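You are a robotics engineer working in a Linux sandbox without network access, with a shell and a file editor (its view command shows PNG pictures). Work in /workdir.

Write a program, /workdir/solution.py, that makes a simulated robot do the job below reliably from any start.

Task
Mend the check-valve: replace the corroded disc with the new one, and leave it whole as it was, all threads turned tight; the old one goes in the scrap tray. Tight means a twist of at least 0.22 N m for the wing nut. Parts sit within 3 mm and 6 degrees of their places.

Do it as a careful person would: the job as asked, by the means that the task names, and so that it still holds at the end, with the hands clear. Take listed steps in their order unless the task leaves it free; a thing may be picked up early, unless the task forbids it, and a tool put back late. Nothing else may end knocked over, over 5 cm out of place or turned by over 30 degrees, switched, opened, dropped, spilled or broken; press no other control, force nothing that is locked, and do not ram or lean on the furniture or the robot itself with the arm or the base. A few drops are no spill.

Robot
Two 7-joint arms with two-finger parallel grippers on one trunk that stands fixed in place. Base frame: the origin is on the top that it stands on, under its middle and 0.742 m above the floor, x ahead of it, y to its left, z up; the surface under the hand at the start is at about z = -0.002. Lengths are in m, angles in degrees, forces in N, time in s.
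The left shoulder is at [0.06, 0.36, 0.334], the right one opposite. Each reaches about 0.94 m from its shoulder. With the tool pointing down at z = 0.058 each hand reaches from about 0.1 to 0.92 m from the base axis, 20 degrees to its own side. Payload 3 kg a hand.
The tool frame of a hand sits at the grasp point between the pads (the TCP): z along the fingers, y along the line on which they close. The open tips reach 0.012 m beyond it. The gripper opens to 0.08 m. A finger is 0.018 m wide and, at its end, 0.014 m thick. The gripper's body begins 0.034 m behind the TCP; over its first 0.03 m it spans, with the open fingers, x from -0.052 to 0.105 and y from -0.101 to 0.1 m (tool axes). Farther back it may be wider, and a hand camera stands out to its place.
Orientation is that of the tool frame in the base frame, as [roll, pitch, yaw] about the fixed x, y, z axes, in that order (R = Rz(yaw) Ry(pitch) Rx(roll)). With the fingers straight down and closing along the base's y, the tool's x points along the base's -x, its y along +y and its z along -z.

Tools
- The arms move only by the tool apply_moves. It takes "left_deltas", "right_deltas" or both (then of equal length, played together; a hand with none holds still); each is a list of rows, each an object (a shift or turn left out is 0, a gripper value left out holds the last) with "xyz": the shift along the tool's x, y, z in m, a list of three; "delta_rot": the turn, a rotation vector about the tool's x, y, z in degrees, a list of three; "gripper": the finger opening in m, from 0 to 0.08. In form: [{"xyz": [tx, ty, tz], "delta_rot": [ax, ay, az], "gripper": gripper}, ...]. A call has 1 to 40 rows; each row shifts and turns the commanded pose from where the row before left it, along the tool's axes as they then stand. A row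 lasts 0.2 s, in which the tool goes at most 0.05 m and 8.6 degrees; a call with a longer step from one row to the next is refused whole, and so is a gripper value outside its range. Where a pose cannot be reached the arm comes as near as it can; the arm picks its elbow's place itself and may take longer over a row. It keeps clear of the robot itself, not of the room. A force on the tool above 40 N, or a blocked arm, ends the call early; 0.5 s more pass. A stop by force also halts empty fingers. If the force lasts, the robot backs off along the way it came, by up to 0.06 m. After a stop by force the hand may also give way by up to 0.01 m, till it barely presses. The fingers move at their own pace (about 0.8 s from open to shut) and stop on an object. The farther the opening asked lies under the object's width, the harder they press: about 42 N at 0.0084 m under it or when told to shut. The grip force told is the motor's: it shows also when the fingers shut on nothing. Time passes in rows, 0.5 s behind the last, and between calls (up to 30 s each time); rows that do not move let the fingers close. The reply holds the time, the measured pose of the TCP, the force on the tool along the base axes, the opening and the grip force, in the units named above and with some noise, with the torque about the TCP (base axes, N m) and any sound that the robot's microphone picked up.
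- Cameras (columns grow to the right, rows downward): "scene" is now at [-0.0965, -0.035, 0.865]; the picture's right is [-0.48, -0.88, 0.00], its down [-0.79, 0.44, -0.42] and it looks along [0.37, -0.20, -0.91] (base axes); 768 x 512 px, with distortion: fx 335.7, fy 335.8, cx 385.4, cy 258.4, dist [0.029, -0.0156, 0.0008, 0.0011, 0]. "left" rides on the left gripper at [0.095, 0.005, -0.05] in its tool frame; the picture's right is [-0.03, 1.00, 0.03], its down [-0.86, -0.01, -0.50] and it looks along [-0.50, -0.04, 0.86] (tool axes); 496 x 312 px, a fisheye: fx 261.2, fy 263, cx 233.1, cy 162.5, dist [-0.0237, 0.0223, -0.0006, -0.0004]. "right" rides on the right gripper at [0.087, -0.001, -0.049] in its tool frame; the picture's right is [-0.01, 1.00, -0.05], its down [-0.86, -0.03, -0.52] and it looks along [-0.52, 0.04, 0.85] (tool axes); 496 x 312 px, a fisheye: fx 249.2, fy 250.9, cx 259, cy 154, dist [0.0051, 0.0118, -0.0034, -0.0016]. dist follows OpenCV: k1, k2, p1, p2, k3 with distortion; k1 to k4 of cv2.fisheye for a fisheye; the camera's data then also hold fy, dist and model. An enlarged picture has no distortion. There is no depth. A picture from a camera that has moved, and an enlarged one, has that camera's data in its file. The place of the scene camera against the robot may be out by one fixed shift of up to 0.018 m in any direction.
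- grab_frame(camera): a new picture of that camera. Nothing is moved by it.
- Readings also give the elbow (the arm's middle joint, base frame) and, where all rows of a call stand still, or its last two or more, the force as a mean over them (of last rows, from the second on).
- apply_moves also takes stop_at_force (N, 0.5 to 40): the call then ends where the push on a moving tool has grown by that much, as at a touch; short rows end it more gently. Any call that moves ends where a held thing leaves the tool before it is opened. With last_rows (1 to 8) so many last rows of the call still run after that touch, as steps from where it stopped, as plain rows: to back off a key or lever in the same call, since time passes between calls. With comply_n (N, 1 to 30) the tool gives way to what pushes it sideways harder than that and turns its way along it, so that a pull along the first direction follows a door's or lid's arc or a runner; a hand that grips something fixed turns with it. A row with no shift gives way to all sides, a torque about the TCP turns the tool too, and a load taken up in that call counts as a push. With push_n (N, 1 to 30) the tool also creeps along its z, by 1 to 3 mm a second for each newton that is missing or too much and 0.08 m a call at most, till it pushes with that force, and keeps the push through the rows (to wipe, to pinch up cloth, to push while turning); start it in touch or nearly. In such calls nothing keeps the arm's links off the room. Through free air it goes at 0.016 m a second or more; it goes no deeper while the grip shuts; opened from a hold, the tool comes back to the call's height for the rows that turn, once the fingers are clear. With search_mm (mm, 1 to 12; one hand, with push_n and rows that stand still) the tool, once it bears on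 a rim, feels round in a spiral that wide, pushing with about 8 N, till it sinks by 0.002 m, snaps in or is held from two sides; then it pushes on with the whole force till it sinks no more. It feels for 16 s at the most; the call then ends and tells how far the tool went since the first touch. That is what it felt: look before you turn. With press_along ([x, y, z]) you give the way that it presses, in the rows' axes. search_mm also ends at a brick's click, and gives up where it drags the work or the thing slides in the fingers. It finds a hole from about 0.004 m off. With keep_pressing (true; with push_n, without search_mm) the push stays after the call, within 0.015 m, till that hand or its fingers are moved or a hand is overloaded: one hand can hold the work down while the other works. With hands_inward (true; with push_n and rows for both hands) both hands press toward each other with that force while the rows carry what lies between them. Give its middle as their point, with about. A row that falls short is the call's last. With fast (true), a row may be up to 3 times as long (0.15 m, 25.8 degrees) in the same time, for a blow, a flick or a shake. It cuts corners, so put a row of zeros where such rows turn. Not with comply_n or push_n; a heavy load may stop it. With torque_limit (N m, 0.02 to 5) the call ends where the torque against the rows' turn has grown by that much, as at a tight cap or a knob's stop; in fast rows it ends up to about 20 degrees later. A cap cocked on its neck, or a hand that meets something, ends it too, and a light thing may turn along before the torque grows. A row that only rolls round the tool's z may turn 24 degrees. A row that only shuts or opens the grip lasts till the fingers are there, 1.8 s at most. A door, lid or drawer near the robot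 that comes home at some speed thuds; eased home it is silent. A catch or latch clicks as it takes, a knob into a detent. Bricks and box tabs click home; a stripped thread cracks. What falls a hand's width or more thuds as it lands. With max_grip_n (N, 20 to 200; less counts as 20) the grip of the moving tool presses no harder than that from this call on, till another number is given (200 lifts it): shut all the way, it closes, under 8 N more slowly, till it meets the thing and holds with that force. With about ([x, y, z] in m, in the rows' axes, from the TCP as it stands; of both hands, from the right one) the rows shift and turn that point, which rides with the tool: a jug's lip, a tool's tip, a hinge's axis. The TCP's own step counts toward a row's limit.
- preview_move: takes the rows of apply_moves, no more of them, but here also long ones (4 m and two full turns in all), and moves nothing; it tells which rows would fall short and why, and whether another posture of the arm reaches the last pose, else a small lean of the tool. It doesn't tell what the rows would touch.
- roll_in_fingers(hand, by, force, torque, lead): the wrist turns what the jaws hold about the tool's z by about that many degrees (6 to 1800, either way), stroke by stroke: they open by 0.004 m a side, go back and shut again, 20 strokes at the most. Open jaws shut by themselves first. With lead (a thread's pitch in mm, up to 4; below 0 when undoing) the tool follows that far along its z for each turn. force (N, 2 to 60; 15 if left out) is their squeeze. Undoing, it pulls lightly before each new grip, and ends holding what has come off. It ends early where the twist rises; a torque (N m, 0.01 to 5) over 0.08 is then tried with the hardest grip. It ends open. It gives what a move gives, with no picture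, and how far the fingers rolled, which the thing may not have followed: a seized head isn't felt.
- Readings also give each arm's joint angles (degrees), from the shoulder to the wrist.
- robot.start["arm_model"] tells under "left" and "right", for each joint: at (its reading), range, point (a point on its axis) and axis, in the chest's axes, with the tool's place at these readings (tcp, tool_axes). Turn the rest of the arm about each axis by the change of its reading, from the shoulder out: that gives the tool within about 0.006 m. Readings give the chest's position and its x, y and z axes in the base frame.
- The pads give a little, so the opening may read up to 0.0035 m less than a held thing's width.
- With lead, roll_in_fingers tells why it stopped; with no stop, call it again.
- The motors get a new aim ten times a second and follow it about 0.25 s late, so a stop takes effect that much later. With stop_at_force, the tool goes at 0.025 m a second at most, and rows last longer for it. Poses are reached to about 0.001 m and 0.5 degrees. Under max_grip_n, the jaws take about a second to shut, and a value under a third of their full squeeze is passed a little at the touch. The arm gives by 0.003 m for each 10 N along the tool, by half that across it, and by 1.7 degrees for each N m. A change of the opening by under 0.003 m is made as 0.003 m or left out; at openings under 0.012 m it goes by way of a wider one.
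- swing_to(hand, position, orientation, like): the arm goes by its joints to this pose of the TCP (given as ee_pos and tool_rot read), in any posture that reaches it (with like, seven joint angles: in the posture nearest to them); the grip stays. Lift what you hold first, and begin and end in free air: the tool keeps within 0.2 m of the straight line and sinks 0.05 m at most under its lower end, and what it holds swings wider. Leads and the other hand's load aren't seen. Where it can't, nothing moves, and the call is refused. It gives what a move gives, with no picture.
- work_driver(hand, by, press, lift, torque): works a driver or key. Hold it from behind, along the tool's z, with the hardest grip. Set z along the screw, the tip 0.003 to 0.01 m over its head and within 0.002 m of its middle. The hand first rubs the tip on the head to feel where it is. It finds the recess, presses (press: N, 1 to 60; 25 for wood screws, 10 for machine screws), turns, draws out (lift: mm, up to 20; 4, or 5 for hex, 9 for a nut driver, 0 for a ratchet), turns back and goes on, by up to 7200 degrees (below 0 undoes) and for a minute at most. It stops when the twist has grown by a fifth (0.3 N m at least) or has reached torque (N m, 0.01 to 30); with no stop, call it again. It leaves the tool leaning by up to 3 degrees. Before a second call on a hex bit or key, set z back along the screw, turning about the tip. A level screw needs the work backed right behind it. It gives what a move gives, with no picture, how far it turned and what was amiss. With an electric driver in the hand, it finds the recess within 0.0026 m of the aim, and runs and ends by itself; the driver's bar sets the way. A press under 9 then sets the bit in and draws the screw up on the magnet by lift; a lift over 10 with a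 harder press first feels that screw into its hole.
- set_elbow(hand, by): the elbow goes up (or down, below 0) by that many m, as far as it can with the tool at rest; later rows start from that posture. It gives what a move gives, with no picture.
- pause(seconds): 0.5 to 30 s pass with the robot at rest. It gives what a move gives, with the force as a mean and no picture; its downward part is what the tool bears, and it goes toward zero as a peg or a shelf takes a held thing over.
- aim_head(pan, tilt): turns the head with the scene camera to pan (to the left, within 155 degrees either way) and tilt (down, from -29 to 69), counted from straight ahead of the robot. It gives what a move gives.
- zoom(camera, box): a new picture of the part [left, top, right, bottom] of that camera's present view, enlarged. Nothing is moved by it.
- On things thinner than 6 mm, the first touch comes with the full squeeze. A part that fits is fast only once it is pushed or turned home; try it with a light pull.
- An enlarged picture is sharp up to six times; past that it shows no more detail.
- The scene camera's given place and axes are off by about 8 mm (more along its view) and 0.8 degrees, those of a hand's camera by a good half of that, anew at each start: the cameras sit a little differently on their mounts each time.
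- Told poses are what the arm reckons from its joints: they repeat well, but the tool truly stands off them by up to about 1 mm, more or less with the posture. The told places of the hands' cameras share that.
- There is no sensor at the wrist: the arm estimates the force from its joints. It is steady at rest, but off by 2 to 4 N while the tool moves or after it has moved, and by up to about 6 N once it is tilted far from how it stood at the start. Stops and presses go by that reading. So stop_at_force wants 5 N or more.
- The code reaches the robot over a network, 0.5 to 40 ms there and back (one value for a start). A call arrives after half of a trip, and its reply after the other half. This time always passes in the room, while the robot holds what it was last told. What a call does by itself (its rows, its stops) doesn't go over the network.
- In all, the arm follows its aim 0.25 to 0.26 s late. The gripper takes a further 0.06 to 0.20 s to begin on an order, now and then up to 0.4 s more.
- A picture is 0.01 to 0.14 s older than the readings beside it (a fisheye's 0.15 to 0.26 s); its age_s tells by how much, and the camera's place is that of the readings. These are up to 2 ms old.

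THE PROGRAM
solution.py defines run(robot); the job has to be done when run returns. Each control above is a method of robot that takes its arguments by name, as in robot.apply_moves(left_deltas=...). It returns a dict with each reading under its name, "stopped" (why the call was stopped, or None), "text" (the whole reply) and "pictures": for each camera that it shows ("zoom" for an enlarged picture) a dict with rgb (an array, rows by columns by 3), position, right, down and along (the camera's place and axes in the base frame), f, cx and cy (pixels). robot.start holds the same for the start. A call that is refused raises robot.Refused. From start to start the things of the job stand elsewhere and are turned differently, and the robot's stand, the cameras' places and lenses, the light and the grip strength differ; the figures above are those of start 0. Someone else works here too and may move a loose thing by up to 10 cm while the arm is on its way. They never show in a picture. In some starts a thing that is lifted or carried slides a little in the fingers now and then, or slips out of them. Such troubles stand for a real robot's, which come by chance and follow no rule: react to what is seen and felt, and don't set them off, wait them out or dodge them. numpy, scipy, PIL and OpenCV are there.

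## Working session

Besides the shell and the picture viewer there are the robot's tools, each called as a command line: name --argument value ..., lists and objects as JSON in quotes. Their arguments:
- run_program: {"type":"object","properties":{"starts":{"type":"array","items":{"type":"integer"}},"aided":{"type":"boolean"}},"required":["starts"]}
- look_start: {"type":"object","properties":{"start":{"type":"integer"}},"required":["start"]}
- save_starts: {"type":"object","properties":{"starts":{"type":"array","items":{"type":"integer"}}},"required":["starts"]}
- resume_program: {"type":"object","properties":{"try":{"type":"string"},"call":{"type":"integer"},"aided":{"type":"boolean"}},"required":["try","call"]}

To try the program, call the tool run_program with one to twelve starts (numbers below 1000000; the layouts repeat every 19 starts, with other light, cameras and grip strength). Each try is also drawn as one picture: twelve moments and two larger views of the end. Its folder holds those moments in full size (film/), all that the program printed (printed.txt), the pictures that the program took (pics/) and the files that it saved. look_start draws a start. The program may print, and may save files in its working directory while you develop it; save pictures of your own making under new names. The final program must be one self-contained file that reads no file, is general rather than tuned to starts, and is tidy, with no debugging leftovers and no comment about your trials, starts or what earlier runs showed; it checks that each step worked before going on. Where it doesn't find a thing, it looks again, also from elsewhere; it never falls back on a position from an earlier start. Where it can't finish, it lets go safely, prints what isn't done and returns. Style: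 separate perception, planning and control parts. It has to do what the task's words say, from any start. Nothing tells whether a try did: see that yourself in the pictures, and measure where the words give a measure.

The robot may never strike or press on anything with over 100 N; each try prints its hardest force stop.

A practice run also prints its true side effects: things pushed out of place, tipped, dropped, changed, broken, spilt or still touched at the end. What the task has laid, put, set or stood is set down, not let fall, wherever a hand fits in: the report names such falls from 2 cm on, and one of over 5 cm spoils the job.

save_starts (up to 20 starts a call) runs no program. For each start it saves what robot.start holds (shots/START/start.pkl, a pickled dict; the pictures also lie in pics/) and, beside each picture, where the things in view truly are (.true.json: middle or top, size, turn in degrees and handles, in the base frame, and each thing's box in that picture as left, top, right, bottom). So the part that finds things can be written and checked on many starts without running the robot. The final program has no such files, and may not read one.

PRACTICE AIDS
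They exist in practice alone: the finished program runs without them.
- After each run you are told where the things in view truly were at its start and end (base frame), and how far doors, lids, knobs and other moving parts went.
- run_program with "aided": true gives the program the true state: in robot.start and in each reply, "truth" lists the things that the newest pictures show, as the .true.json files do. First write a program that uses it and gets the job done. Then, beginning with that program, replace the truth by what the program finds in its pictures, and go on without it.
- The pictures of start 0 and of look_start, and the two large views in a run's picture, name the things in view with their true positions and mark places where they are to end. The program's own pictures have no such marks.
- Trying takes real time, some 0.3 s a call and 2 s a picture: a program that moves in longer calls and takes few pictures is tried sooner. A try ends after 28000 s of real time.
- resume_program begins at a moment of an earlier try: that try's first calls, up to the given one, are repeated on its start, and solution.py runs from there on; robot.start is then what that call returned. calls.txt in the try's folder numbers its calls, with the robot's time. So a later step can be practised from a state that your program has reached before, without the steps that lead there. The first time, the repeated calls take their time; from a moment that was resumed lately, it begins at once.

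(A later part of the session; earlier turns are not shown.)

```bash
cd /workdir && cat src/c_vision.py src/d_finding.py
```

```text
from b_models import *
# ---------------------------------------------------------------------------
# Perception: pictures, and shapes fitted to their edges
# ---------------------------------------------------------------------------

CONTRAST_AXES = np.array([[0.33, 0.33, 0.33], [1, -1, 0], [0.35, 0.35, -0.7]], np.float32)


def told_pose(picture):
    axes = np.stack([picture["right"], picture["down"], picture["along"]], 1)
    return Pose(picture["position"], Rotation.from_matrix(axes).as_matrix())


class Camera:
    """A camera's lens, its seat on the tool, and how far it truly stands off its told pose."""

    def __init__(self, picture, tool=Pose()):
        self.mount = tool.inverse() @ told_pose(picture)
        self.error = Pose()
        self.calibrated, self.bench_tone = False, None
        self.f, self.centre = picture["f"], np.array([picture["cx"], picture["cy"]])
        self.fisheye = picture.get("model") == "fisheye"
        self.size = np.array(picture["rgb"].shape[1::-1])

    def box_round(self, point, radius, tool=Pose()):
        """The part of the camera's view that holds a ball round the point."""
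        v = (tool @ self.mount @ self.error).inverse()(point)
        off_axis = min(np.arctan2(np.hypot(v[0], v[1]), v[2]), 1.2)
        middle = self.centre + self.f * unit(v[:2]) * (off_axis if self.fisheye else np.tan(off_axis))
        half = np.clip(self.f * np.arctan(radius / np.linalg.norm(v)), 42, 195)
        middle = np.clip(middle, 10, self.size - 10)
        return [int(c) for c in (*np.maximum(middle - half, 0), *np.minimum(middle + half, self.size))]


def gradients(rgb, blur):
    channels = np.log(cv2.GaussianBlur(rgb.astype(np.float32), (0, 0), blur) + 15) @ CONTRAST_AXES.T
    return cv2.Sobel(channels, -1, 1, 0) / 8, cv2.Sobel(channels, -1, 0, 1) / 8


def edge_strength(gx, gy, nx, ny):
    """How much more the colour changes across an edge with this normal than along it."""
    across, along = gx * nx + gy * ny, gx * ny - gy * nx
    return np.maximum(np.linalg.norm(across, axis=-1) - 1.5 * np.linalg.norm(along, axis=-1), 0)


def belief(strength, half=0.025):
    return strength ** 2 / (strength ** 2 + half ** 2)


class View:
    """An enlarged (undistorted) picture; fingers are the hand's own, which stand in its way."""

    def __init__(self, picture, camera, fingers=()):
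        self.rgb, self.camera, self.fingers = np.ascontiguousarray(picture["rgb"]), camera, list(fingers)
        self.told = told_pose(picture)
        self.f, self.centre = picture["f"], np.array([picture["cx"], picture["cy"]])
        self.size = np.array(self.rgb.shape[1::-1])
        self.gradients = gradients(self.rgb, 1.1)

    @property
    def pose(self):
        return self.told @ self.camera.error

    def project(self, points):
        v = self.pose.inverse()(points)
        return v[..., :2] / np.maximum(v[..., 2:], 1e-3) * self.f + self.centre

    def ray(self, pixels):
        v = (np.asarray(pixels, float) - self.centre) / self.f
        return unit(np.concatenate([v, np.ones_like(v[..., :1])], -1) @ self.pose.R.T)

    def on_level(self, pixels, z):
        ray = self.ray(pixels)
        return self.pose.p + ray * (z - self.pose.p[2]) / np.minimum(ray[..., 2:], -0.05)

    def pixel_size(self, points):
        return np.maximum(self.pose.inverse()(points)[..., 2], 0.02) / self.f

    def shows(self, points, others=()):
        pixels = self.project(points)
        shown = np.all((pixels > 3) & (pixels < self.size - 4), axis=1)
        for other in (*self.fingers, *others):
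            shown &= ~other.hides(points, self.pose.p)
        return shown

    def sample(self, image, points):
        pixels = np.clip(self.project(points).round(), 0, self.size - 1).astype(int)
        return image[pixels[..., 1], pixels[..., 0]]

    def silhouette(self, things):
        mask = np.zeros(self.rgb.shape[:2], np.uint8)
        for thing in things:
            for solid in thing.shape.solids:
                pixels = np.clip(self.project(thing.placed(solid)), -9999, 9999).round().astype(np.int32)
                cv2.fillConvexPoly(mask, cv2.convexHull(pixels), 1)
        return mask > 0

    def finger_mask(self):
        return grown(self.silhouette(self.fingers), 0.03 * self.f)

    def colours(self):
        """Masks of the colours that tell the things apart, judged against the green of the bench."""
        red, green, blue = cv2.split(np.log(cv2.GaussianBlur(self.rgb.astype(np.float32), (0, 0), 1.2) + 4))
        tones = np.dstack([red - green, green - blue, green])
        if self.camera.bench_tone is None:
            ahead = block(np.arange(0.1, 0.5, 0.01), np.arange(-0.45, 0.45, 0.01), [0])
            samples = self.sample(tones, ahead[self.shows(ahead)])
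            self.camera.bench_tone = np.median(samples[samples[:, 0] <= np.median(samples[:, 0])], axis=0)
        redder, yellower, brighter = np.moveaxis(tones - self.camera.bench_tone, 2, 0)
        below_orange = (yellower < 0.85 * redder - 0.3) | (redder > 1)
        return {"red": below_orange & (redder > 0.4),
                "brass": ~below_orange & (redder > 0) & (yellower > 0.1) & (redder + yellower > 0.35),
                "yellow": ~below_orange & (redder > 0.2) & (yellower > 0.45),
                "green": redder < -0.1,
                "white": (redder - yellower > 0.12) & (redder < 0.45) & (brighter > 0.1),
                "bench": (np.abs(redder) < 0.12) & (np.abs(redder - yellower) < 0.16) & (np.abs(brighter) < 0.9)}


class Edges:
    """A thing's visible edge points, each matched to the nearest clear edge of a picture."""

    def __init__(self, view, thing, others, reach):
        seen, _ = thing.shape.edges_seen_from(thing.local(view.pose.p))
        shown = view.shows(thing.placed(thing.shape.points[seen]), others)
        seen = seen[shown]
        self.view, self.points = view, thing.shape.points[seen]
        self.planes, self.weights, self.support, self.extent = np.zeros((0, 3)), np.zeros(0), 0.0, 0.0
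        if len(seen) == 0:
            return
        points = thing.placed(self.points)
        pixels, size = view.project(points), view.pixel_size(points)
        along = view.project(points + 0.1 * MM * thing.shape.tangents[seen] @ thing.pose.R.T) - pixels
        lengths = np.linalg.norm(along, axis=1) * size / (0.1 * MM)
        across = unit(along)[:, ::-1] * [1, -1]
        width = np.maximum(reach / size, 1.0)
        count = int(np.clip(2.5 * np.median(width), 3, 40))
        steps = np.arange(-count, count + 1)
        probes = (pixels[:, None] + across[:, None] * steps[:, None]).astype(np.float32)
        gx, gy = (cv2.remap(g, probes, None, cv2.INTER_LINEAR) for g in view.gradients)
        strength = edge_strength(gx, gy, across[:, None, :1], across[:, None, 1:])
        before, here, after = strength[:, :-2], strength[:, 1:-1], strength[:, 2:]
        peaks = belief(here) * ((here > before) & (here >= after))
        merit = peaks * np.exp(-0.5 * (steps[1:-1] / width[:, None]) ** 2)
        best = np.arange(len(seen)), merit.argmax(1)
        fine = 0.5 * (before - after)[best] / np.minimum((before + after - 2 * here)[best], -1e-9)
        found = pixels + across * (steps[1:-1][best[1]] + np.clip(fine, -0.5, 0.5))[:, None]
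        self.planes = unit(np.c_[across * view.f, np.sum(across * (view.centre - found), 1)])
        self.weights = peaks[best] * lengths
        self.support = float(merit[best] @ lengths)
        self.extent = float(max(lengths.sum(), 0.25 * len(shown)))


def support(views, thing, others=(), reach=0.5 * MM):
    """The share of the thing's edges that the pictures bear out."""
    edges = [Edges(view, thing, others, reach) for view in views]
    return sum(e.support for e in edges) / (sum(e.extent for e in edges) + 1e-9)


def adjust(thing, edges, freedom, reach, axes=np.eye(3)):
    """Moves the thing a step towards the matched edges.

    freedom holds the spreads of its shift (m) and turn (degrees) in the given axes and,
    optionally, of its size and of the shift and turn of the camera, which is corrected in place.
    """
    spread = np.zeros(13)
    spread[:len(freedom)] = freedom
    rows, misses = [], []
    for e in edges:
        eye, points = e.view.pose, thing.placed(e.points)
        normals, arms, rays = e.planes @ eye.R.T, points - thing.pose.p, points - eye.p
        misses.append(np.sum(normals * rays, 1))
        rows.append(np.c_[normals @ axes, np.radians(np.cross(arms, normals)) @ axes, np.sum(normals * arms, 1),
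                          -e.planes, -np.radians(np.cross(rays, normals)) @ eye.R])
    rows, misses = np.vstack(rows) * spread, np.concatenate(misses)
    trust, step = np.concatenate([e.weights for e in edges]) / MM ** 2, np.zeros(13)
    for _ in range(6):
        weights = trust / (1 + ((misses + rows @ step) / (0.6 * reach)) ** 2)
        step = -np.linalg.solve(rows.T @ (rows * weights[:, None]) + np.eye(13), rows.T @ (weights * misses))
    step *= spread
    camera = edges[0].view.camera
    camera.error = camera.error @ Pose(step[7:10]) @ turn(step[10:])
    pose = thing.pose.shifted(axes @ step[:3]).turned(axes @ step[3:6])
    return Thing(thing.shape, pose, thing.size * (1 + step[6]))


def fit(views, thing, others, freedom, reach=2 * MM, axes=np.eye(3)):
    """The thing drawn onto the pictures' edges from about reach away."""
    for r in np.geomspace(reach, 0.4 * MM, 7):
        thing = adjust(thing, [Edges(view, thing, others, r) for view in views], freedom, r, axes)
    return thing


def best_fit(views, guesses, others, freedom, reach=2 * MM, axes=np.eye(3)):
    """The best of the fits that start from the guesses, and its support."""
    fits = [fit(views, guess, others, freedom, reach, axes) for guess in guesses]
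    return max(((f, support(views, f, others)) for f in fits), key=lambda pair: pair[1], default=(None, 0.0))


def sweep(view, guesses, colour, others, span, keep):
    """Slides each guess level over the picture, up to span away; gives the best placed ones first."""
    middle = guesses[0].middle
    cell = max(guesses[0].radius / 45, 0.55 * MM, float(view.pixel_size(middle)))
    shrink = float(view.pixel_size(middle)) / cell
    gx, gy = gradients(cv2.resize(view.rgb, None, fx=shrink, fy=shrink, interpolation=cv2.INTER_AREA), 0.7)
    maps = [belief(edge_strength(gx, gy, np.cos(a), np.sin(a)), 0.04) for a in np.arange(12) * np.pi / 12]
    maps = [cv2.GaussianBlur(cv2.dilate(m.astype(np.float32), np.ones((2, 2))), (0, 0), 1.0) for m in maps]
    maps.append(cv2.resize(view.colours[colour].astype(np.float32), maps[0].shape[::-1],
                           interpolation=cv2.INTER_AREA))
    pad = int(span / cell) + 1
    windows = np.lib.stride_tricks.sliding_window_view(
        np.pad(maps, ((0, 0), (pad, pad + 1), (pad, pad + 1))), (2 * pad + 1, 2 * pad + 1), axis=(1, 2))
    ranked = []
    for guess in guesses:
        seen, _ = guess.shape.edges_seen_from(guess.local(view.pose.p))
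        seen = seen[::len(seen) // 150 + 1]
        shown = seen[view.shows(guess.placed(guess.shape.points[seen]), others)]
        if len(shown) < 0.25 * len(seen):
            continue
        points = guess.placed(guess.shape.points[shown])
        pixels = view.project(points)
        along = view.project(points + 0.1 * MM * guess.shape.tangents[shown] @ guess.pose.R.T) - pixels
        normal = np.round(np.arctan2(-along[:, 0], along[:, 1]) * 12 / np.pi).astype(int) % 12
        columns, rows = (pixels * shrink).astype(int).T
        lengths = np.linalg.norm(along, axis=1)
        merit = np.tensordot(lengths / lengths.sum(), windows[normal, rows, columns], 1)
        merit += 0.4 * windows[-1, rows, columns].mean(0)
        shift = (np.array(np.unravel_index(merit.argmax(), merit.shape))[::-1] - pad) / shrink
        place = view.on_level(view.project(guess.middle) + shift, guess.middle[2])
        ranked.append((merit.max(), guess.at(guess.pose.shifted(place - guess.middle))))
    return [guess for _, guess in sorted(ranked, key=lambda pair: -pair[0])[:keep]]


def grown(mask, pixels):
    """The mask widened, or narrowed where pixels is below zero."""
    disk = cv2.getStructuringElement(cv2.MORPH_ELLIPSE, (2 * int(abs(pixels)) + 1,) * 2)
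    return (cv2.dilate if pixels > 0 else cv2.erode)(mask.astype(np.uint8), disk) > 0


def patches(view, mask, z, least, most):
    """Connected patches of the mask with an area (m^2, at height z) in the range: (mask, middle), largest first."""
    count, labels, stats, centres = cv2.connectedComponentsWithStats(mask.astype(np.uint8))
    middles = view.on_level(centres, z)
    areas = stats[:, cv2.CC_STAT_AREA] * view.pixel_size(middles) ** 2
    return [(labels == i, middles[i]) for i in np.argsort(-areas) if i > 0 and least < areas[i] < most]
from c_vision import *
# ---------------------------------------------------------------------------
# Perception: finding the things of the job
# ---------------------------------------------------------------------------

FAIR_SUPPORT, GOOD_SUPPORT = 0.33, 0.5
VALVE_SUPPORT = 0.42
ON_THE_LEVEL = [5 * MM, 5 * MM, 0, 0, 0, 6]
ANY_WAY = [5 * MM, 5 * MM, 5 * MM, 3, 3, 6]


def surrounded(view, mask, colour):
    """The share of the patch's surroundings that has the colour."""
    around = grown(mask, 14) & ~grown(mask, 5)
    return np.count_nonzero(view.colours[colour] & around) / max(np.count_nonzero(around), 1)


def coloured(view, thing, colour, others):
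    """The share of the thing's outline that is filled with the colour, where nothing stands before it."""
    nearer = [t for t in others if 0.02 < view.pixel_size(t.middle) * view.f < view.pixel_size(thing.middle) * view.f]
    shown = view.silhouette([thing]) & ~view.silhouette(nearer + view.fingers)
    return np.count_nonzero(view.colours[colour] & shown) / max(np.count_nonzero(shown), 1)


def valve_places(view):
    """Where the picture shows something large and red on the bench, the likeliest place first."""
    red = grown(grown(view.colours["red"], 2), -2)
    ranked = [(surrounded(view, mask, "bench"), middle) for mask, middle in patches(view, red, 0.05, 0.005, 0.05)]
    return [middle * [1, 1, 0] for share, middle in sorted(ranked, key=lambda pair: -pair[0]) if share > 0.15]


def match_valve(view, shape, place, yaws, size=1.0):
    """The valve as this one picture shows it near the place, or None."""
    guesses = sweep(view, [Thing(shape, standing(place, yaw), size) for yaw in yaws], "red", [], 0.045, 3)
    valve, share = best_fit([view], guesses, [], ANY_WAY, 4 * MM)
    return valve if share > VALVE_SUPPORT else None


def calibrate(views, valve, size_spread):
    """Fits the valve and the camera's error together; None where too few pictures bear the result out."""
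    yaws = valve.pose.yaw + np.array([-4, 0, 4])
    matches = [(view, match_valve(view, valve.shape, valve.pose.p, yaws, valve.size)) for view in views]
    edges = [Edges(view, match, [], 0.6 * MM) for view, match in matches if match]
    if len(edges) < 4:
        return None
    freedom = [0.01, 0.01, 0.01, 0, 0, 2, size_spread] + [6 * MM] * 3 + [0.6] * 3
    for reach in np.geomspace(20 * MM, 0.5 * MM, 6):
        valve = adjust(valve, edges, freedom, reach)
    views = [e.view for e in edges]
    valve = fit(views, valve, [], freedom, 0.8 * MM)
    return valve if support(views, valve) > VALVE_SUPPORT else None


def find_leaflet(views, valve):
    """The card that stands behind the valve, from the straight line along which its white meets the bench."""
    place, borders = valve.pose.p, []
    for view in views:
        border = grown(grown(view.colours["white"], -1), 3) & grown(grown(view.colours["bench"], -4), 6)
        borders.append(view.on_level(np.argwhere(border & ~view.finger_mask)[:, ::-1], place[2]) - place)
    points = np.unique((np.vstack(borders) / (4 * MM)).round(), axis=0) * 4 * MM
    points = points[np.linalg.norm(points, axis=1) < 0.45]
    feet = []
    for yaw, distance in itertools.product(range(-40, 41), np.arange(0.06, 0.3, 4 * MM)):
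        across, along, _ = (points @ turn(yaw * Z).R).T
        marks = np.unique(along[np.abs(across - distance) < 4 * MM].round(2))
        marks = max(np.split(marks, np.flatnonzero(np.diff(marks) > 0.1) + 1), key=len)
        feet.append((marks, yaw, distance))
    marks, yaw, distance = max(feet, key=lambda foot: len(foot[0]))
    if len(marks) < 12:
        return None
    pose = standing(place, yaw) @ Pose([distance, (marks[0] + marks[-1]) / 2, 0])
    return Thing(leaflet_shape(max(np.ptp(marks), 2 * LEAFLET_WIDTH - np.ptp(marks))), pose)


def find_tray(views, table, others):
    """The yellow tray, whose length and width vary, or None."""
    shapes = [tray_shape(length * MM, width * MM) for length in (141, 150, 159) for width in (112, 120, 128)]
    for colour, view in itertools.product(("yellow", "brass"), views):
        for mask, middle in patches(view, grown(grown(view.colours[colour], 3), -3), table, 0.003, 0.04):
            if surrounded(view, mask, "bench") > 0.1:
                trays = [Thing(shape, standing(middle, yaw)) for shape in shapes for yaw in range(0, 180, 5)]
                trays = sweep(view, trays, "brass", others, 0.06, 6)
                tray, share = best_fit(views, trays, others, ON_THE_LEVEL, 4 * MM)
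                if share > FAIR_SUPPORT and coloured(view, tray, "brass", others) > 0.6:
                    return tray
    return None


def enough_support(match, part):
    """Less is asked of a part in its seat, where much of it lies in shadow."""
    return FAIR_SUPPORT if np.linalg.norm(match.middle - part.at(part.seat).middle) < 2 * MM else GOOD_SUPPORT


def match_part(view, part, others, span):
    """The part, resting as it is believed to, within span of where it is believed to be, and its support."""
    yaws = [0] if part.shape is DISC and part.upright else range(-20, 21, 10)
    guesses = sweep(view, [part.at(part.pose.turned(yaw * Z)) for yaw in yaws], part.kind.colour, others, span, 2)
    return best_fit([view], [part] + guesses, others, ON_THE_LEVEL)


def match_on_stud(views, nut, others):
    """The nut at whatever height and turn it has on its stud, and its support."""
    guesses = [nut.at(nut.seat @ standing(rise * MM * Z, yaw))
               for rise in np.arange(0, THREAD_LENGTH + 2, 1.5) for yaw in range(0, 180, 10)]
    guesses.sort(key=lambda guess: -support(views[-1:], guess, others, 1 * MM))
    return best_fit(views, guesses[:4], others, [0.1 * MM, 0.1 * MM, 3 * MM, 0, 0, 6], 1.5 * MM)


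def match_held(view, part, tool, others):
    """The part as it sits between the pads, where it can only slide, swivel and spin, and its support."""
    spins = [0] if part.shape is DISC else range(-30, 31, 6)
    guesses = [part.at(tool @ Pose(slide * MM * Z) @ turn(swivel * Y) @ tool.inverse() @ part.pose @ turn(spin * Z))
               for slide in (-2, 0, 2, 4, 6) for swivel in (-10, 0, 10) for spin in spins]
    guesses.sort(key=lambda guess: -support([view], guess, others, 1 * MM))
    return best_fit([view], [part] + guesses[:4], others, [2 * MM, 0.5 * MM, 2 * MM, 0, 5, 5], 1.5 * MM, tool.R)


def match_anyhow(views, part, place, others):
    """The part at any tilt and turn with its bulk near the place, and its support."""
    turns = [turn(bearing * Z) @ turn(tilt * Y) @ turn(spin * Z) for tilt in range(0, 181, 18)
             for bearing in np.arange(0, 360, 360 / int(1 + 20 * np.sin(np.radians(tilt))))
             for spin in ([0] if part.shape is DISC else np.arange(0, 180, 22.5))]
    bulk = part.shape.points.mean(0) * part.size
    tumbled = [part.at(pose.shifted(place - pose(bulk))) for pose in turns]
    guesses = []
    for view in views:
        for guess in sweep(view, tumbled, part.kind.colour, others, 0.6 * part.radius, 6):
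            ray = unit(guess.middle - view.pose.p) * part.radius
            along = [guess.at(guess.pose.shifted(share * ray)) for share in np.linspace(-0.7, 0.7, 15)]
            guesses.append(max(along, key=lambda thing: support(views, thing, others, 0.07 * part.radius)))
    guesses = [fit(views, guess, others, ANY_WAY, 0.12 * part.radius) for guess in guesses]
    return best_fit(views, guesses + [part.at(part.seat)], others, ANY_WAY)


def sightings(views, part, world):
    """Places at which wide pictures agree on something unknown of the part's colour, the likeliest first."""
    step, colour, others = 4 * MM, part.kind.colour, world.things(part)
    offsets = np.arange(-0.35, 0.35, step)
    grid = np.stack(np.meshgrid(offsets, offsets, np.arange(step, 0.13, step)), -1) + [*part.pose.p[:2], world.table]
    solid = sum(view.sample(view.colours[colour], grid).astype(int) for view in views) >= 2
    points = grid[solid]
    votes = np.zeros(len(points))
    for view in views:
        alike = [thing for thing in others if thing.radius > 0.2 or coloured(view, thing, colour, []) > 0.3]
        explained = grown(view.silhouette(alike), 5) | view.finger_mask
        telling = view.shows(points, others) & ~view.sample(explained, points)
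        votes += telling * np.where(view.sample(grown(view.colours[colour], 2), points), 1, -len(views))
    solid[solid] = votes >= 2
    labels, _ = ndimage.label(solid, np.ones((3, 3, 3)))
    ranked = []
    for label, count in enumerate(np.bincount(labels.ravel())):
        oddness = abs(np.log(count * step ** 3 / (2.5 * part.shape.volume)))
        if oddness < 2.2:
            place = grid[labels == label].mean(0)
            oddness += 10 * (flat_distance(place, part.pose.p) + place[2]) + world.valve.comes_near(place[None], 0.015)
            ranked.append((oddness, place))
    return [place for _, place in sorted(ranked, key=lambda pair: pair[0])]


class BenchMap:
    """Which cells round the valve are bare, and how high unknown things on the others may stand."""
    CELL, CELLS, LOW, TALL = 0.01, 141, 0.07, 0.3

    def __init__(self, views, world):
        self.corner = world.valve.pose.p - self.CELL * (self.CELLS // 2) * (X + Y)
        self.cells = self.corner + self.CELL * block(range(self.CELLS), range(self.CELLS), [0])
        bare, low, known = np.zeros((3, len(self.cells)), bool)
        for view in views:
            shown = view.shows(self.cells) & ~view.sample(view.finger_mask, self.cells)
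            covered = view.sample(grown(view.silhouette(world.things()), 3), self.cells)
            bare |= shown & ~covered & view.sample(grown(view.colours["bench"], -1), self.cells)
            low |= shown & ~covered & ~view.sample(grown(grown(view.colours["white"], 20), -20), self.cells)
        for thing in world.things():
            known |= thing.distance(self.cells) < 0.035
        square = (self.CELLS, self.CELLS)
        free = grown(grown((bare | known).reshape(square), 1), -1)
        tall = grown(grown(~free & ~low.reshape(square), -3), 4)
        self.heights = self.corner[2] + np.where(tall, self.TALL, np.where(free, 0, self.LOW))
        self.room = self.CELL * cv2.distanceTransform(free.astype(np.uint8), cv2.DIST_L2, 5).ravel()

    def clearance(self, points):
        rows, columns = np.clip(((points - self.corner)[:, :2] / self.CELL).round(), 0, self.CELLS - 1).astype(int).T
        return np.min(points[:, 2] - self.heights[rows, columns])
```

```bash
cd /workdir && cat src/e_planning.py src/f_control.py
```

```text
from d_finding import *
# ---------------------------------------------------------------------------
# Planning: reach, clearance, routes, viewpoints and grasps
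# ---------------------------------------------------------------------------

SHUT, AJAR, WIDE = 0.0, 0.03, 0.05
LOW, HIGH = 0.1, 0.36
CAMERA_SLANT = 30
NEAR_SIGHTS = [(0.19, 30), (0.2, 0), (0.22, 45)]
FAR_SIGHTS = [(0.33, 0), (0.33, 30)]

# gap: kept by the hand's body; wary: of unknown things too; bent, stretched: shoulder to wrist
Leeway = namedtuple("Leeway", "gap wary bent stretched")
LEEWAYS = [Leeway(12 * MM, True, 0.23, 0.69), Leeway(5 * MM, True, 0.213, 0.703),
           Leeway(5 * MM, False, 0.213, 0.703), Leeway(1 * MM, False, 0.18, 0.714)]
# hold: the part's pose in the tool's frame
Load = namedtuple("Load", "part hold")


def down(yaw, lean=0.0):
    """Tool axes with the fingers down, x towards yaw, and the camera's side raised by lean."""
    return (turn([0, 0, yaw]) @ turn([180, 0, 0]) @ turn([0, lean, 0])).R


def line(start, goal, step=0.04):
    count = int(max(np.linalg.norm(goal.p - start.p) / step, np.linalg.norm(start.rotvec_to(goal)) / 8.4)) + 1
    return [start.towards(goal, (i + 1) / count) for i in range(count)]


def roll(start, angle, step=23.0):
    count = int(abs(angle) / step) + 1
    return [start @ turn(angle * (i + 1) / count * Z) for i in range(count)]


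class Reach:
    """An arm's kinematics with its elbow up. The spin is the last joint's turn about the tool's z."""

    def __init__(self, model, chest):
        points, axes, z = chest(model["point"]), np.array(model["axis"]), np.array(model["tool_axes"][2])
        self.shoulder, elbow, wrist = points[[1, 3, 4]]
        self.upper, self.fore = np.linalg.norm(elbow - self.shoulder), np.linalg.norm(wrist - elbow)
        self.swing_sense = np.sign(axes[0][2])
        self.crook = abs(wrap(angle_between(axes[4], wrist - elbow), 180))
        hand = chest(model["tcp"]) - wrist
        self.length, self.offset = hand @ z, np.linalg.norm(np.cross(hand, z))
        spins = np.sign(axes[6] @ z) * np.array(model["range"][6])
        self.middle_spin, self.most_spin = spins.mean(), np.ptp(spins) / 2

    def posture(self, tool):
        """The elbow, the wrist, and the way from the wrist out to the tool's axis."""
        z = tool.R[:, 2]
        forearm = unit((tool.p - self.length * z - self.shoulder) * [1, 1, 0])
        outward = unit(forearm - (forearm @ z) * z)
        for _ in range(4):
            out = unit(forearm - (forearm @ z) * z + max(0.3 - forearm @ outward, 0) * outward)
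            wrist = tool.p - self.length * z - self.offset * out
            span, along = np.linalg.norm(wrist - self.shoulder), unit(wrist - self.shoulder)
            up = unit(Z - along[2] * along)
            near = np.clip((self.upper ** 2 - self.fore ** 2 + span ** 2) / (2 * span), -self.upper, self.upper)
            rise = np.sqrt(self.upper ** 2 - near ** 2)
            dip = np.arctan2(rise, span - near) + np.radians(self.crook)
            forearm = np.cos(dip) * along - np.sin(dip) * up
        return self.shoulder + near * along + rise * up, wrist, out

    def spin(self, tool):
        """The spin, counted from the middle of its range."""
        return wrap(-heading(-self.posture(tool)[2] @ tool.R) - self.middle_spin)

    def reaches(self, tool, leeway):
        elbow, wrist, out = self.posture(tool)
        outward = unit((wrist - self.shoulder) * [1, 1, 0])
        nearest = wrist if wrist[2] > self.shoulder[2] else [*wrist[:2], self.shoulder[2]]
        return (np.linalg.norm(nearest - self.shoulder) > leeway.bent
                and np.linalg.norm(wrist - self.shoulder) < leeway.stretched
                and out @ unit(wrist - elbow) > -0.05 and abs(out @ np.cross(Z, outward)) < 0.6
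                and abs(self.spin(tool)) < self.most_spin - 12)

    def raised(self, tool, height):
        """The tool at that height, drawn in as far as the arm's length asks."""
        longest = max(np.linalg.norm(self.posture(tool)[1] - self.shoulder) + 3 * MM, LEEWAYS[0].stretched)
        tool = tool.shifted((height - tool.p[2]) * Z)
        while np.linalg.norm(self.posture(tool)[1] - self.shoulder) > longest:
            tool = tool.shifted(5 * MM * unit((self.shoulder - tool.p) * [1, 1, 0]))
        return tool

    def arc(self, start, goal):
        """Poses round the shoulder from start to goal, with the spin kept within its range."""
        spins = [self.spin(start), self.spin(goal)]
        first, last = (pose @ turn(-spin * Z) for pose, spin in zip((start, goal), spins))
        ends = np.array([[heading(pose.p - self.shoulder), flat_distance(pose.p, self.shoulder), pose.p[2], spin]
                         for pose, spin in zip((start, goal), spins)])

        def at(share):
            bearing, radius, z, spin = ends[0] + share * (ends[1] - ends[0])
            place = standing([*self.shoulder[:2], z], bearing)(radius * X)
            return Pose(place, (first.towards(last, share) @ turn(spin * Z)).R)

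        marks = [at(share) for share in np.linspace(0, 1, 5)]
        count = int(4 * max(max(np.linalg.norm(b.p - a.p) / 0.04, np.linalg.norm(a.rotvec_to(b)) / 8)
                            for a, b in zip(marks, marks[1:]))) + 1
        return [at((i + 1) / count) for i in range(count)]


class Planner:
    """Chooses poses and routes for one arm."""

    def __init__(self, world, reach):
        self.world, self.reach = world, reach
        self.own = [t for t in world.stands if t.shape is SHOULDER and flat_distance(t.pose.p, reach.shoulder) < 0.1]

    def clear(self, things, gap, wary, without=()):
        for thing in things:
            points = thing.placed(thing.shape.points)
            low = self.world.map.clearance(points) if wary and self.world.map else thing.foot - self.world.table
            if low < gap or any(thing.touches(other, gap) for other in self.world.things(*without, *self.own)):
                return False
        return True

    def allows(self, tool, opening, leeway, finger_gap=0.3 * MM, without=()):
        """Whether the arm reaches the pose and the hand has room there."""
        if not self.reach.reaches(tool, leeway):
            return False
        *fingers, palm = hand_things(tool, opening)
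        wrist = Thing(WRIST, Pose(self.reach.posture(tool)[1]))
        return (self.clear([palm, wrist], leeway.gap, leeway.wary, without)
                and self.clear(fingers, finger_gap, leeway.wary, without))

    def passes(self, tool, opening, load, gap, wary):
        things = hand_things(tool, opening) + ([load.part.at(tool @ load.hold)] if load else [])
        return self.clear(things, gap, wary, self.world.stands + ([load.part] if load else []))

    def above(self, tool, opening, load=None):
        """The lowest pose straight above the given one that is in free air."""
        for rise in np.arange(0.025, 0.15, 0.005):
            if self.passes(tool.shifted(rise * Z), opening, load, 12 * MM, False):
                break
        return tool.shifted(rise * Z)

    def route(self, start, goal, opening, load=None):
        """Up, across at the lowest clear height, and down."""
        lowest = self.world.table + LOW * (flat_distance(start.p, goal.p) > 0.02)
        for height in np.arange(max(start.p[2], goal.p[2], lowest), 1.0, 0.02):
            over_start, over_goal = (self.reach.raised(pose, height) for pose in (start, goal))
            across = [over_start, *map(self.off_stands, self.reach.arc(over_start, over_goal)[:-1]), over_goal]
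            if height > HIGH or all(self.passes(tool, opening, load, 10 * MM, True)
                                    for a, b in zip(across, across[1:]) for tool in line(a, b, 0.015)):
                corners = [start, over_start, *across, over_goal, goal]
                return [tool for a, b in zip(corners, corners[1:]) for tool in line(a, b, 0.045)]

    def off_stands(self, tool):
        """The pose moved aside from the robot's own parts as far as the hand needs."""
        for stand in self.world.stands:
            while stand not in self.own and Thing(PALM, tool).touches(stand, 15 * MM):
                tool = tool.shifted(5 * MM * unit((tool.p - stand.pose.p) * [1, 1, 0]))
        return tool

    def viewpoints(self, camera, point, sights):
        """Tool poses that aim the camera at the point; a sight is a distance and a slant from straight down."""
        eye = camera.mount @ camera.error
        aims = [(down(yaw, CAMERA_SLANT - slant), eye(distance * Z))
                for distance, slant in sights for yaw in range(0, 360, 15)]
        poses = [Pose(point - axes @ aim, axes) for axes, aim in aims]
        return [tool for tool in poses if self.allows(tool, AJAR, LEEWAYS[0]._replace(gap=0.025), 0.02)]

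    def lookouts(self, camera, place, radius, count):
        """Viewpoints that between them show the most of the bench within radius of the place."""
        cells = place + np.vstack([ring(share * radius, 0.01, corners=16) for share in np.linspace(0.15, 1, 6)])
        sights = []
        for point, sight in itertools.product(place + ring(radius / 2, 0, corners=4), FAR_SIGHTS):
            for tool in self.viewpoints(camera, point, [sight]):
                eye, blinds = tool @ camera.mount, self.world.things() + hand_things(tool, AJAR)[:2]
                hidden = np.any([thing.hides(cells, eye.p) for thing in blinds], axis=0)
                sights.append((tool, eye.p, ~hidden & (unit(cells - eye.p) @ eye.R[:, 2] > 0.82)))
        need = np.ones(len(cells))
        for _ in range(count):
            if sights:
                tool, eye, seen = max(sights, key=lambda sight: sight[2] @ need)
                need[seen] *= 0.1
                sights = [sight for sight in sights if np.linalg.norm(sight[1] - eye) > 0.08]
                yield tool

    def grasps(self, part):
        """Tool poses that hold an upright part by its round middle, the plainest first."""
        place, outward = part.pose(part.grip), heading(part.pose.p - self.reach.shoulder)
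        if part.kind is WING_NUT:
            poses = [Pose(place, down(part.pose.yaw + yaw)) for yaw in (0, 180)]
        else:
            poses = [Pose(place, down(part.pose.yaw + yaw)) for yaw in range(0, 360, 15)]
            poses += [Pose(place, down(outward + yaw + aside, lean))
                      for yaw in (0, 180) for aside in (0, -20, 20) for lean in (-12, 12, 22, 30, 36, 42)]
        poses.sort(key=lambda tool: 8 * (180 - tool.tilt) + abs(self.reach.spin(tool)))
        return poses if part.upright else []

    def stroke(self, nut, way):
        """The grasp and the angle of a stroke that ends a quarter turn past the middle spin; way 1 tightens."""
        grasp = min(self.grasps(nut), key=lambda tool: abs(way * self.reach.spin(tool) + 60))
        return grasp, way * 90 - self.reach.spin(grasp)

    def can_turn(self, nut, leeway):
        grasp, angle = self.stroke(nut, 1)
        return all(self.allows(tool, nut.opening, leeway, without=[nut])
                   for tool in roll(grasp @ turn(angle * Z), -180))

    def placing(self, part, hold, opening, targets, leeway):
        """The first of the target poses to which the tool can bring the part that it holds so."""
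        for target in targets:
            if self.allows(target @ hold.inverse(), opening, leeway, without=[part]):
                return target
        return None

    def transfer(self, part, grasps, opening, targets, leeway):
        """The first of the grasps with which the part can be both taken and brought to one of the targets."""
        for tool in grasps:
            if (self.allows(tool, opening, leeway, without=[part])
                    and not any(thing.touches(part, 0) for thing in hand_things(tool, opening))
                    and self.placing(part, tool.inverse() @ part.pose, opening, targets, leeway)):
                return tool
        return None


def makeshift_grasps(part):
    """Tool poses for a part that has fallen over or is hemmed in; the first ones serve best to stand it up."""
    if part.pose.tilt < 30:
        return [Pose(part.pose(part.grip), down(part.pose.yaw + yaw, lean))
                for lean in (0, -12, 22, 42) for yaw in sorted(range(0, 360, 15), key=lambda yaw: abs(wrap(yaw, 90)))]
    top = heading(part.pose.R[:, 2])
    return [Pose(part.pose(part.low_grip) + rise * MM * Z, down(top + yaw, lean))
            for yaw in (0, 180, -20, 20, 160, 200) for lean in (-20, -14, -8, 0, 20, 40) for rise in range(9)]


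def most_varied(poses, count, present):
    """That many of the poses, each as unlike those before it as can be."""
    def unlike(a, b):
        return np.linalg.norm(a.rotvec_to(b)) + 2 * abs(a.tilt - b.tilt) + 500 * abs(a.p[2] - b.p[2])

    chosen = [present]
    for _ in range(min(count, len(poses))):
        chosen.append(max(poses, key=lambda pose: min(unlike(pose, other) for other in chosen)))
    return chosen[1:]


def with_turns(poses, step):
    """Each of the poses at every turn about the vertical, the smallest turns first."""
    return [pose.turned(yaw * Z) for pose in poses for yaw in sorted(range(-180, 180, step), key=abs)]


def seat_targets(world, part):
    if part.kind is VALVE_BONNET:
        return [part.seat]
    return with_turns([standing(part.seat.p, part.pose.yaw)], 15)


def tray_targets(world, part):
    tray = world.tray
    room = np.maximum(tray.shape.corners.max(0) - 0.046, 0)
    places = sorted(block((0, -room[0], room[0]), (0, -room[1], room[1]), [TRAY_FLOOR]), key=np.linalg.norm)
    return with_turns([standing(tray.placed(place), part.pose.yaw) for place in places], 15)


def free_spots(world, part):
    """Spots for a part that is laid aside: near by, with room all round, and handy for both arms."""
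    cells = world.map.cells
    room = np.min([world.map.room] + [thing.distance(cells) for thing in world.things(part)], axis=0) - part.radius
    headroom = np.min([thing.distance(cells) for thing in world.things() if thing.radius > 0.2], axis=0)
    spans = np.array([np.linalg.norm(cells - t.pose.p, axis=1) for t in world.stands if t.shape is ARM_BASE])
    cost = np.linalg.norm(cells - part.pose.p, axis=1) + 10 * (room < 0.025)
    cost += 0.2 * np.any((spans < 0.35) | (spans > 0.75), axis=0)
    cost -= 2 * (np.minimum(room, 0.07) + np.minimum(headroom, 0.18))
    spots = []
    for cell in cells[np.argsort(cost)[:np.count_nonzero(room >= 0.025)]]:
        if len(spots) < 20 and all(flat_distance(cell, spot) > 0.035 for spot in spots):
            spots.append(cell)
    return spots


def bench_targets(world, part):
    """Poses on free spots: upright, or else with less tilt than now, from which the part falls onto its foot."""
    spots, tilt = free_spots(world, part), part.pose.tilt
    axis, targets = unit(np.cross(Z, part.pose.R[:, 2])), []
    for rest in [rest for rest in (0, 10, 18, 24, 30, 36, 45) if rest < tilt] + [tilt]:
        pose = Pose(R=part.pose.R).turned((rest - tilt) * axis)
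        targets += [pose.shifted(spot - part.at(pose).foot * Z) for spot in spots]
    return with_turns(targets, 45)
from e_planning import *
# ---------------------------------------------------------------------------
# Control: one arm with its hand and camera
# ---------------------------------------------------------------------------

MOST_ROWS = 40
PARK_BEARING = {"left": 0, "right": -115}


class Mishap(Exception):
    """A step went wrong; another try may mend it."""


class NoGrasp(Mishap):
    """No hand can take the part as it lies."""


class Arm:
    def __init__(self, robot, side, planner):
        self.robot, self.side, self.planner, self.reply = robot, side, planner, robot.start
        self.bias = np.zeros(3)
        self.aim = self.pose
        self.camera = Camera(robot.start["pictures"][side], self.pose)
        self.load = None

    def reading(self, name):
        return np.array(self.reply[f"{self.side}_{name}"])

    @property
    def pose(self):
        axes = Rotation.from_euler("xyz", self.reading("tool_rot"), degrees=True).as_matrix()
        return Pose(self.reading("ee_pos") + self.bias, axes)

    @property
    def width(self):
        return float(self.reading("gripper_width"))

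    def play(self, steps, opening=None, **options):
        """Runs steps, each a tool pose or a finger opening, one to a row. Gives why it was stopped, or None."""
        rows = []
        for step in steps:
            if isinstance(step, Pose):
                rows.append({"xyz": self.aim.inverse()(step.p).round(6).tolist(),
                             "delta_rot": self.aim.rotvec_to(step).round(4).tolist()})
                self.aim = step
            else:
                rows.append({"gripper": float(step)})
        if opening is not None:
            rows[0]["gripper"] = float(opening)
        for first in range(0, len(rows), MOST_ROWS):
            self.reply = self.robot.apply_moves(**{f"{self.side}_deltas": rows[first:first + MOST_ROWS]}, **options)
            if self.reply["stopped"]:
                self.aim = self.pose
                break
        self.track_load()
        return self.reply["stopped"]

    def track_load(self):
        if self.load:
            part = self.load.part
            part.pose = self.pose @ self.load.hold
            if self.width < 3 * MM:
                part.lost, self.load = True, None
                raise Mishap(f"the {part.name} left the fingers")

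    def move(self, steps, opening=None, **options):
        """Like play, for steps that nothing should stop."""
        stopped = self.play(steps, opening, **options)
        if stopped:
            raise Mishap(f"the {self.side} arm was stopped: {stopped}")

    def arrive(self, steps, opening=None, **options):
        """Runs steps that end in free air, comes to rest there, and checks that the arm has kept up."""
        goal = steps[-1]
        self.move(steps + [goal] * 2, opening, **options)
        if not self.pose.near(goal, 1.5 * MM, 1):
            self.aim = self.pose
        if not self.pose.near(goal, 8 * MM, 4):
            raise Mishap(f"the {self.side} arm fell short of its goal")

    def travel(self, goal, opening=None):
        self.raise_elbow()
        self.arrive(self.planner.route(self.aim, goal, max(self.width, opening or 0), self.load), opening)

    def raise_elbow(self):
        sag = self.planner.reach.posture(self.pose)[0][2] - self.reading("elbow")[2]
        if sag > 0.03:
            self.reply = self.robot.set_elbow(hand=self.side, by=float(sag))

    def lower(self, goal, slack):
        """Goes down until something is touched, at most slack below the goal. Gives the height left over it."""
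        near, lowest = goal.shifted(3 * MM * Z), goal.shifted(-slack * Z)
        steps = [goal.shifted((self.aim.p[2] - goal.p[2]) * Z)]
        steps += line(steps[0], near, 3 * MM) + line(near, lowest, 1 * MM)
        while self.play(steps, stop_at_force=6) and self.pose.p[2] > near.p[2]:
            if self.pose.p[2] > steps[0].p[2] - 1 * MM:
                break
            steps = line(self.aim, lowest, 1 * MM)
        return self.pose.p[2] - goal.p[2]

    def rise(self):
        """Goes straight up into free air."""
        self.arrive(line(self.aim, self.planner.above(self.aim, self.width, self.load), 10 * MM))

    def release(self):
        """Opens the fingers and takes them out of the way."""
        self.load = None
        if self.reading("grip_force") > 5:
            self.move([np.clip(self.width + 16 * MM, AJAR, 0.08), self.aim])
        self.rise()

    def swing(self, bearing):
        """Swings high over the bench to a plain posture that points to the bearing."""
        reach = self.planner.reach
        place = standing([*reach.shoulder[:2], HIGH + 0.04], bearing)(0.45 * X)
        self.reply = self.robot.swing_to(
            hand=self.side, position=place.tolist(), orientation=[180, 0, float(wrap(bearing + 180))],
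            like=[float(reach.swing_sense * bearing), -20, 0, 130, 0, 70, 0])
        self.aim = self.pose

    def park(self):
        self.travel(self.planner.reach.raised(self.pose, HIGH + 0.02))
        self.swing(PARK_BEARING[self.side])

    def look(self, point, radius):
        """An enlarged picture of a ball round the point."""
        box = self.camera.box_round(point, radius, self.pose)
        picture = self.robot.zoom(camera=self.side, box=box)["pictures"]["zoom"]
        view = View(picture, self.camera, hand_things(self.pose, self.width)[:2])
        view.told = view.told.shifted(self.bias)
        return view
```

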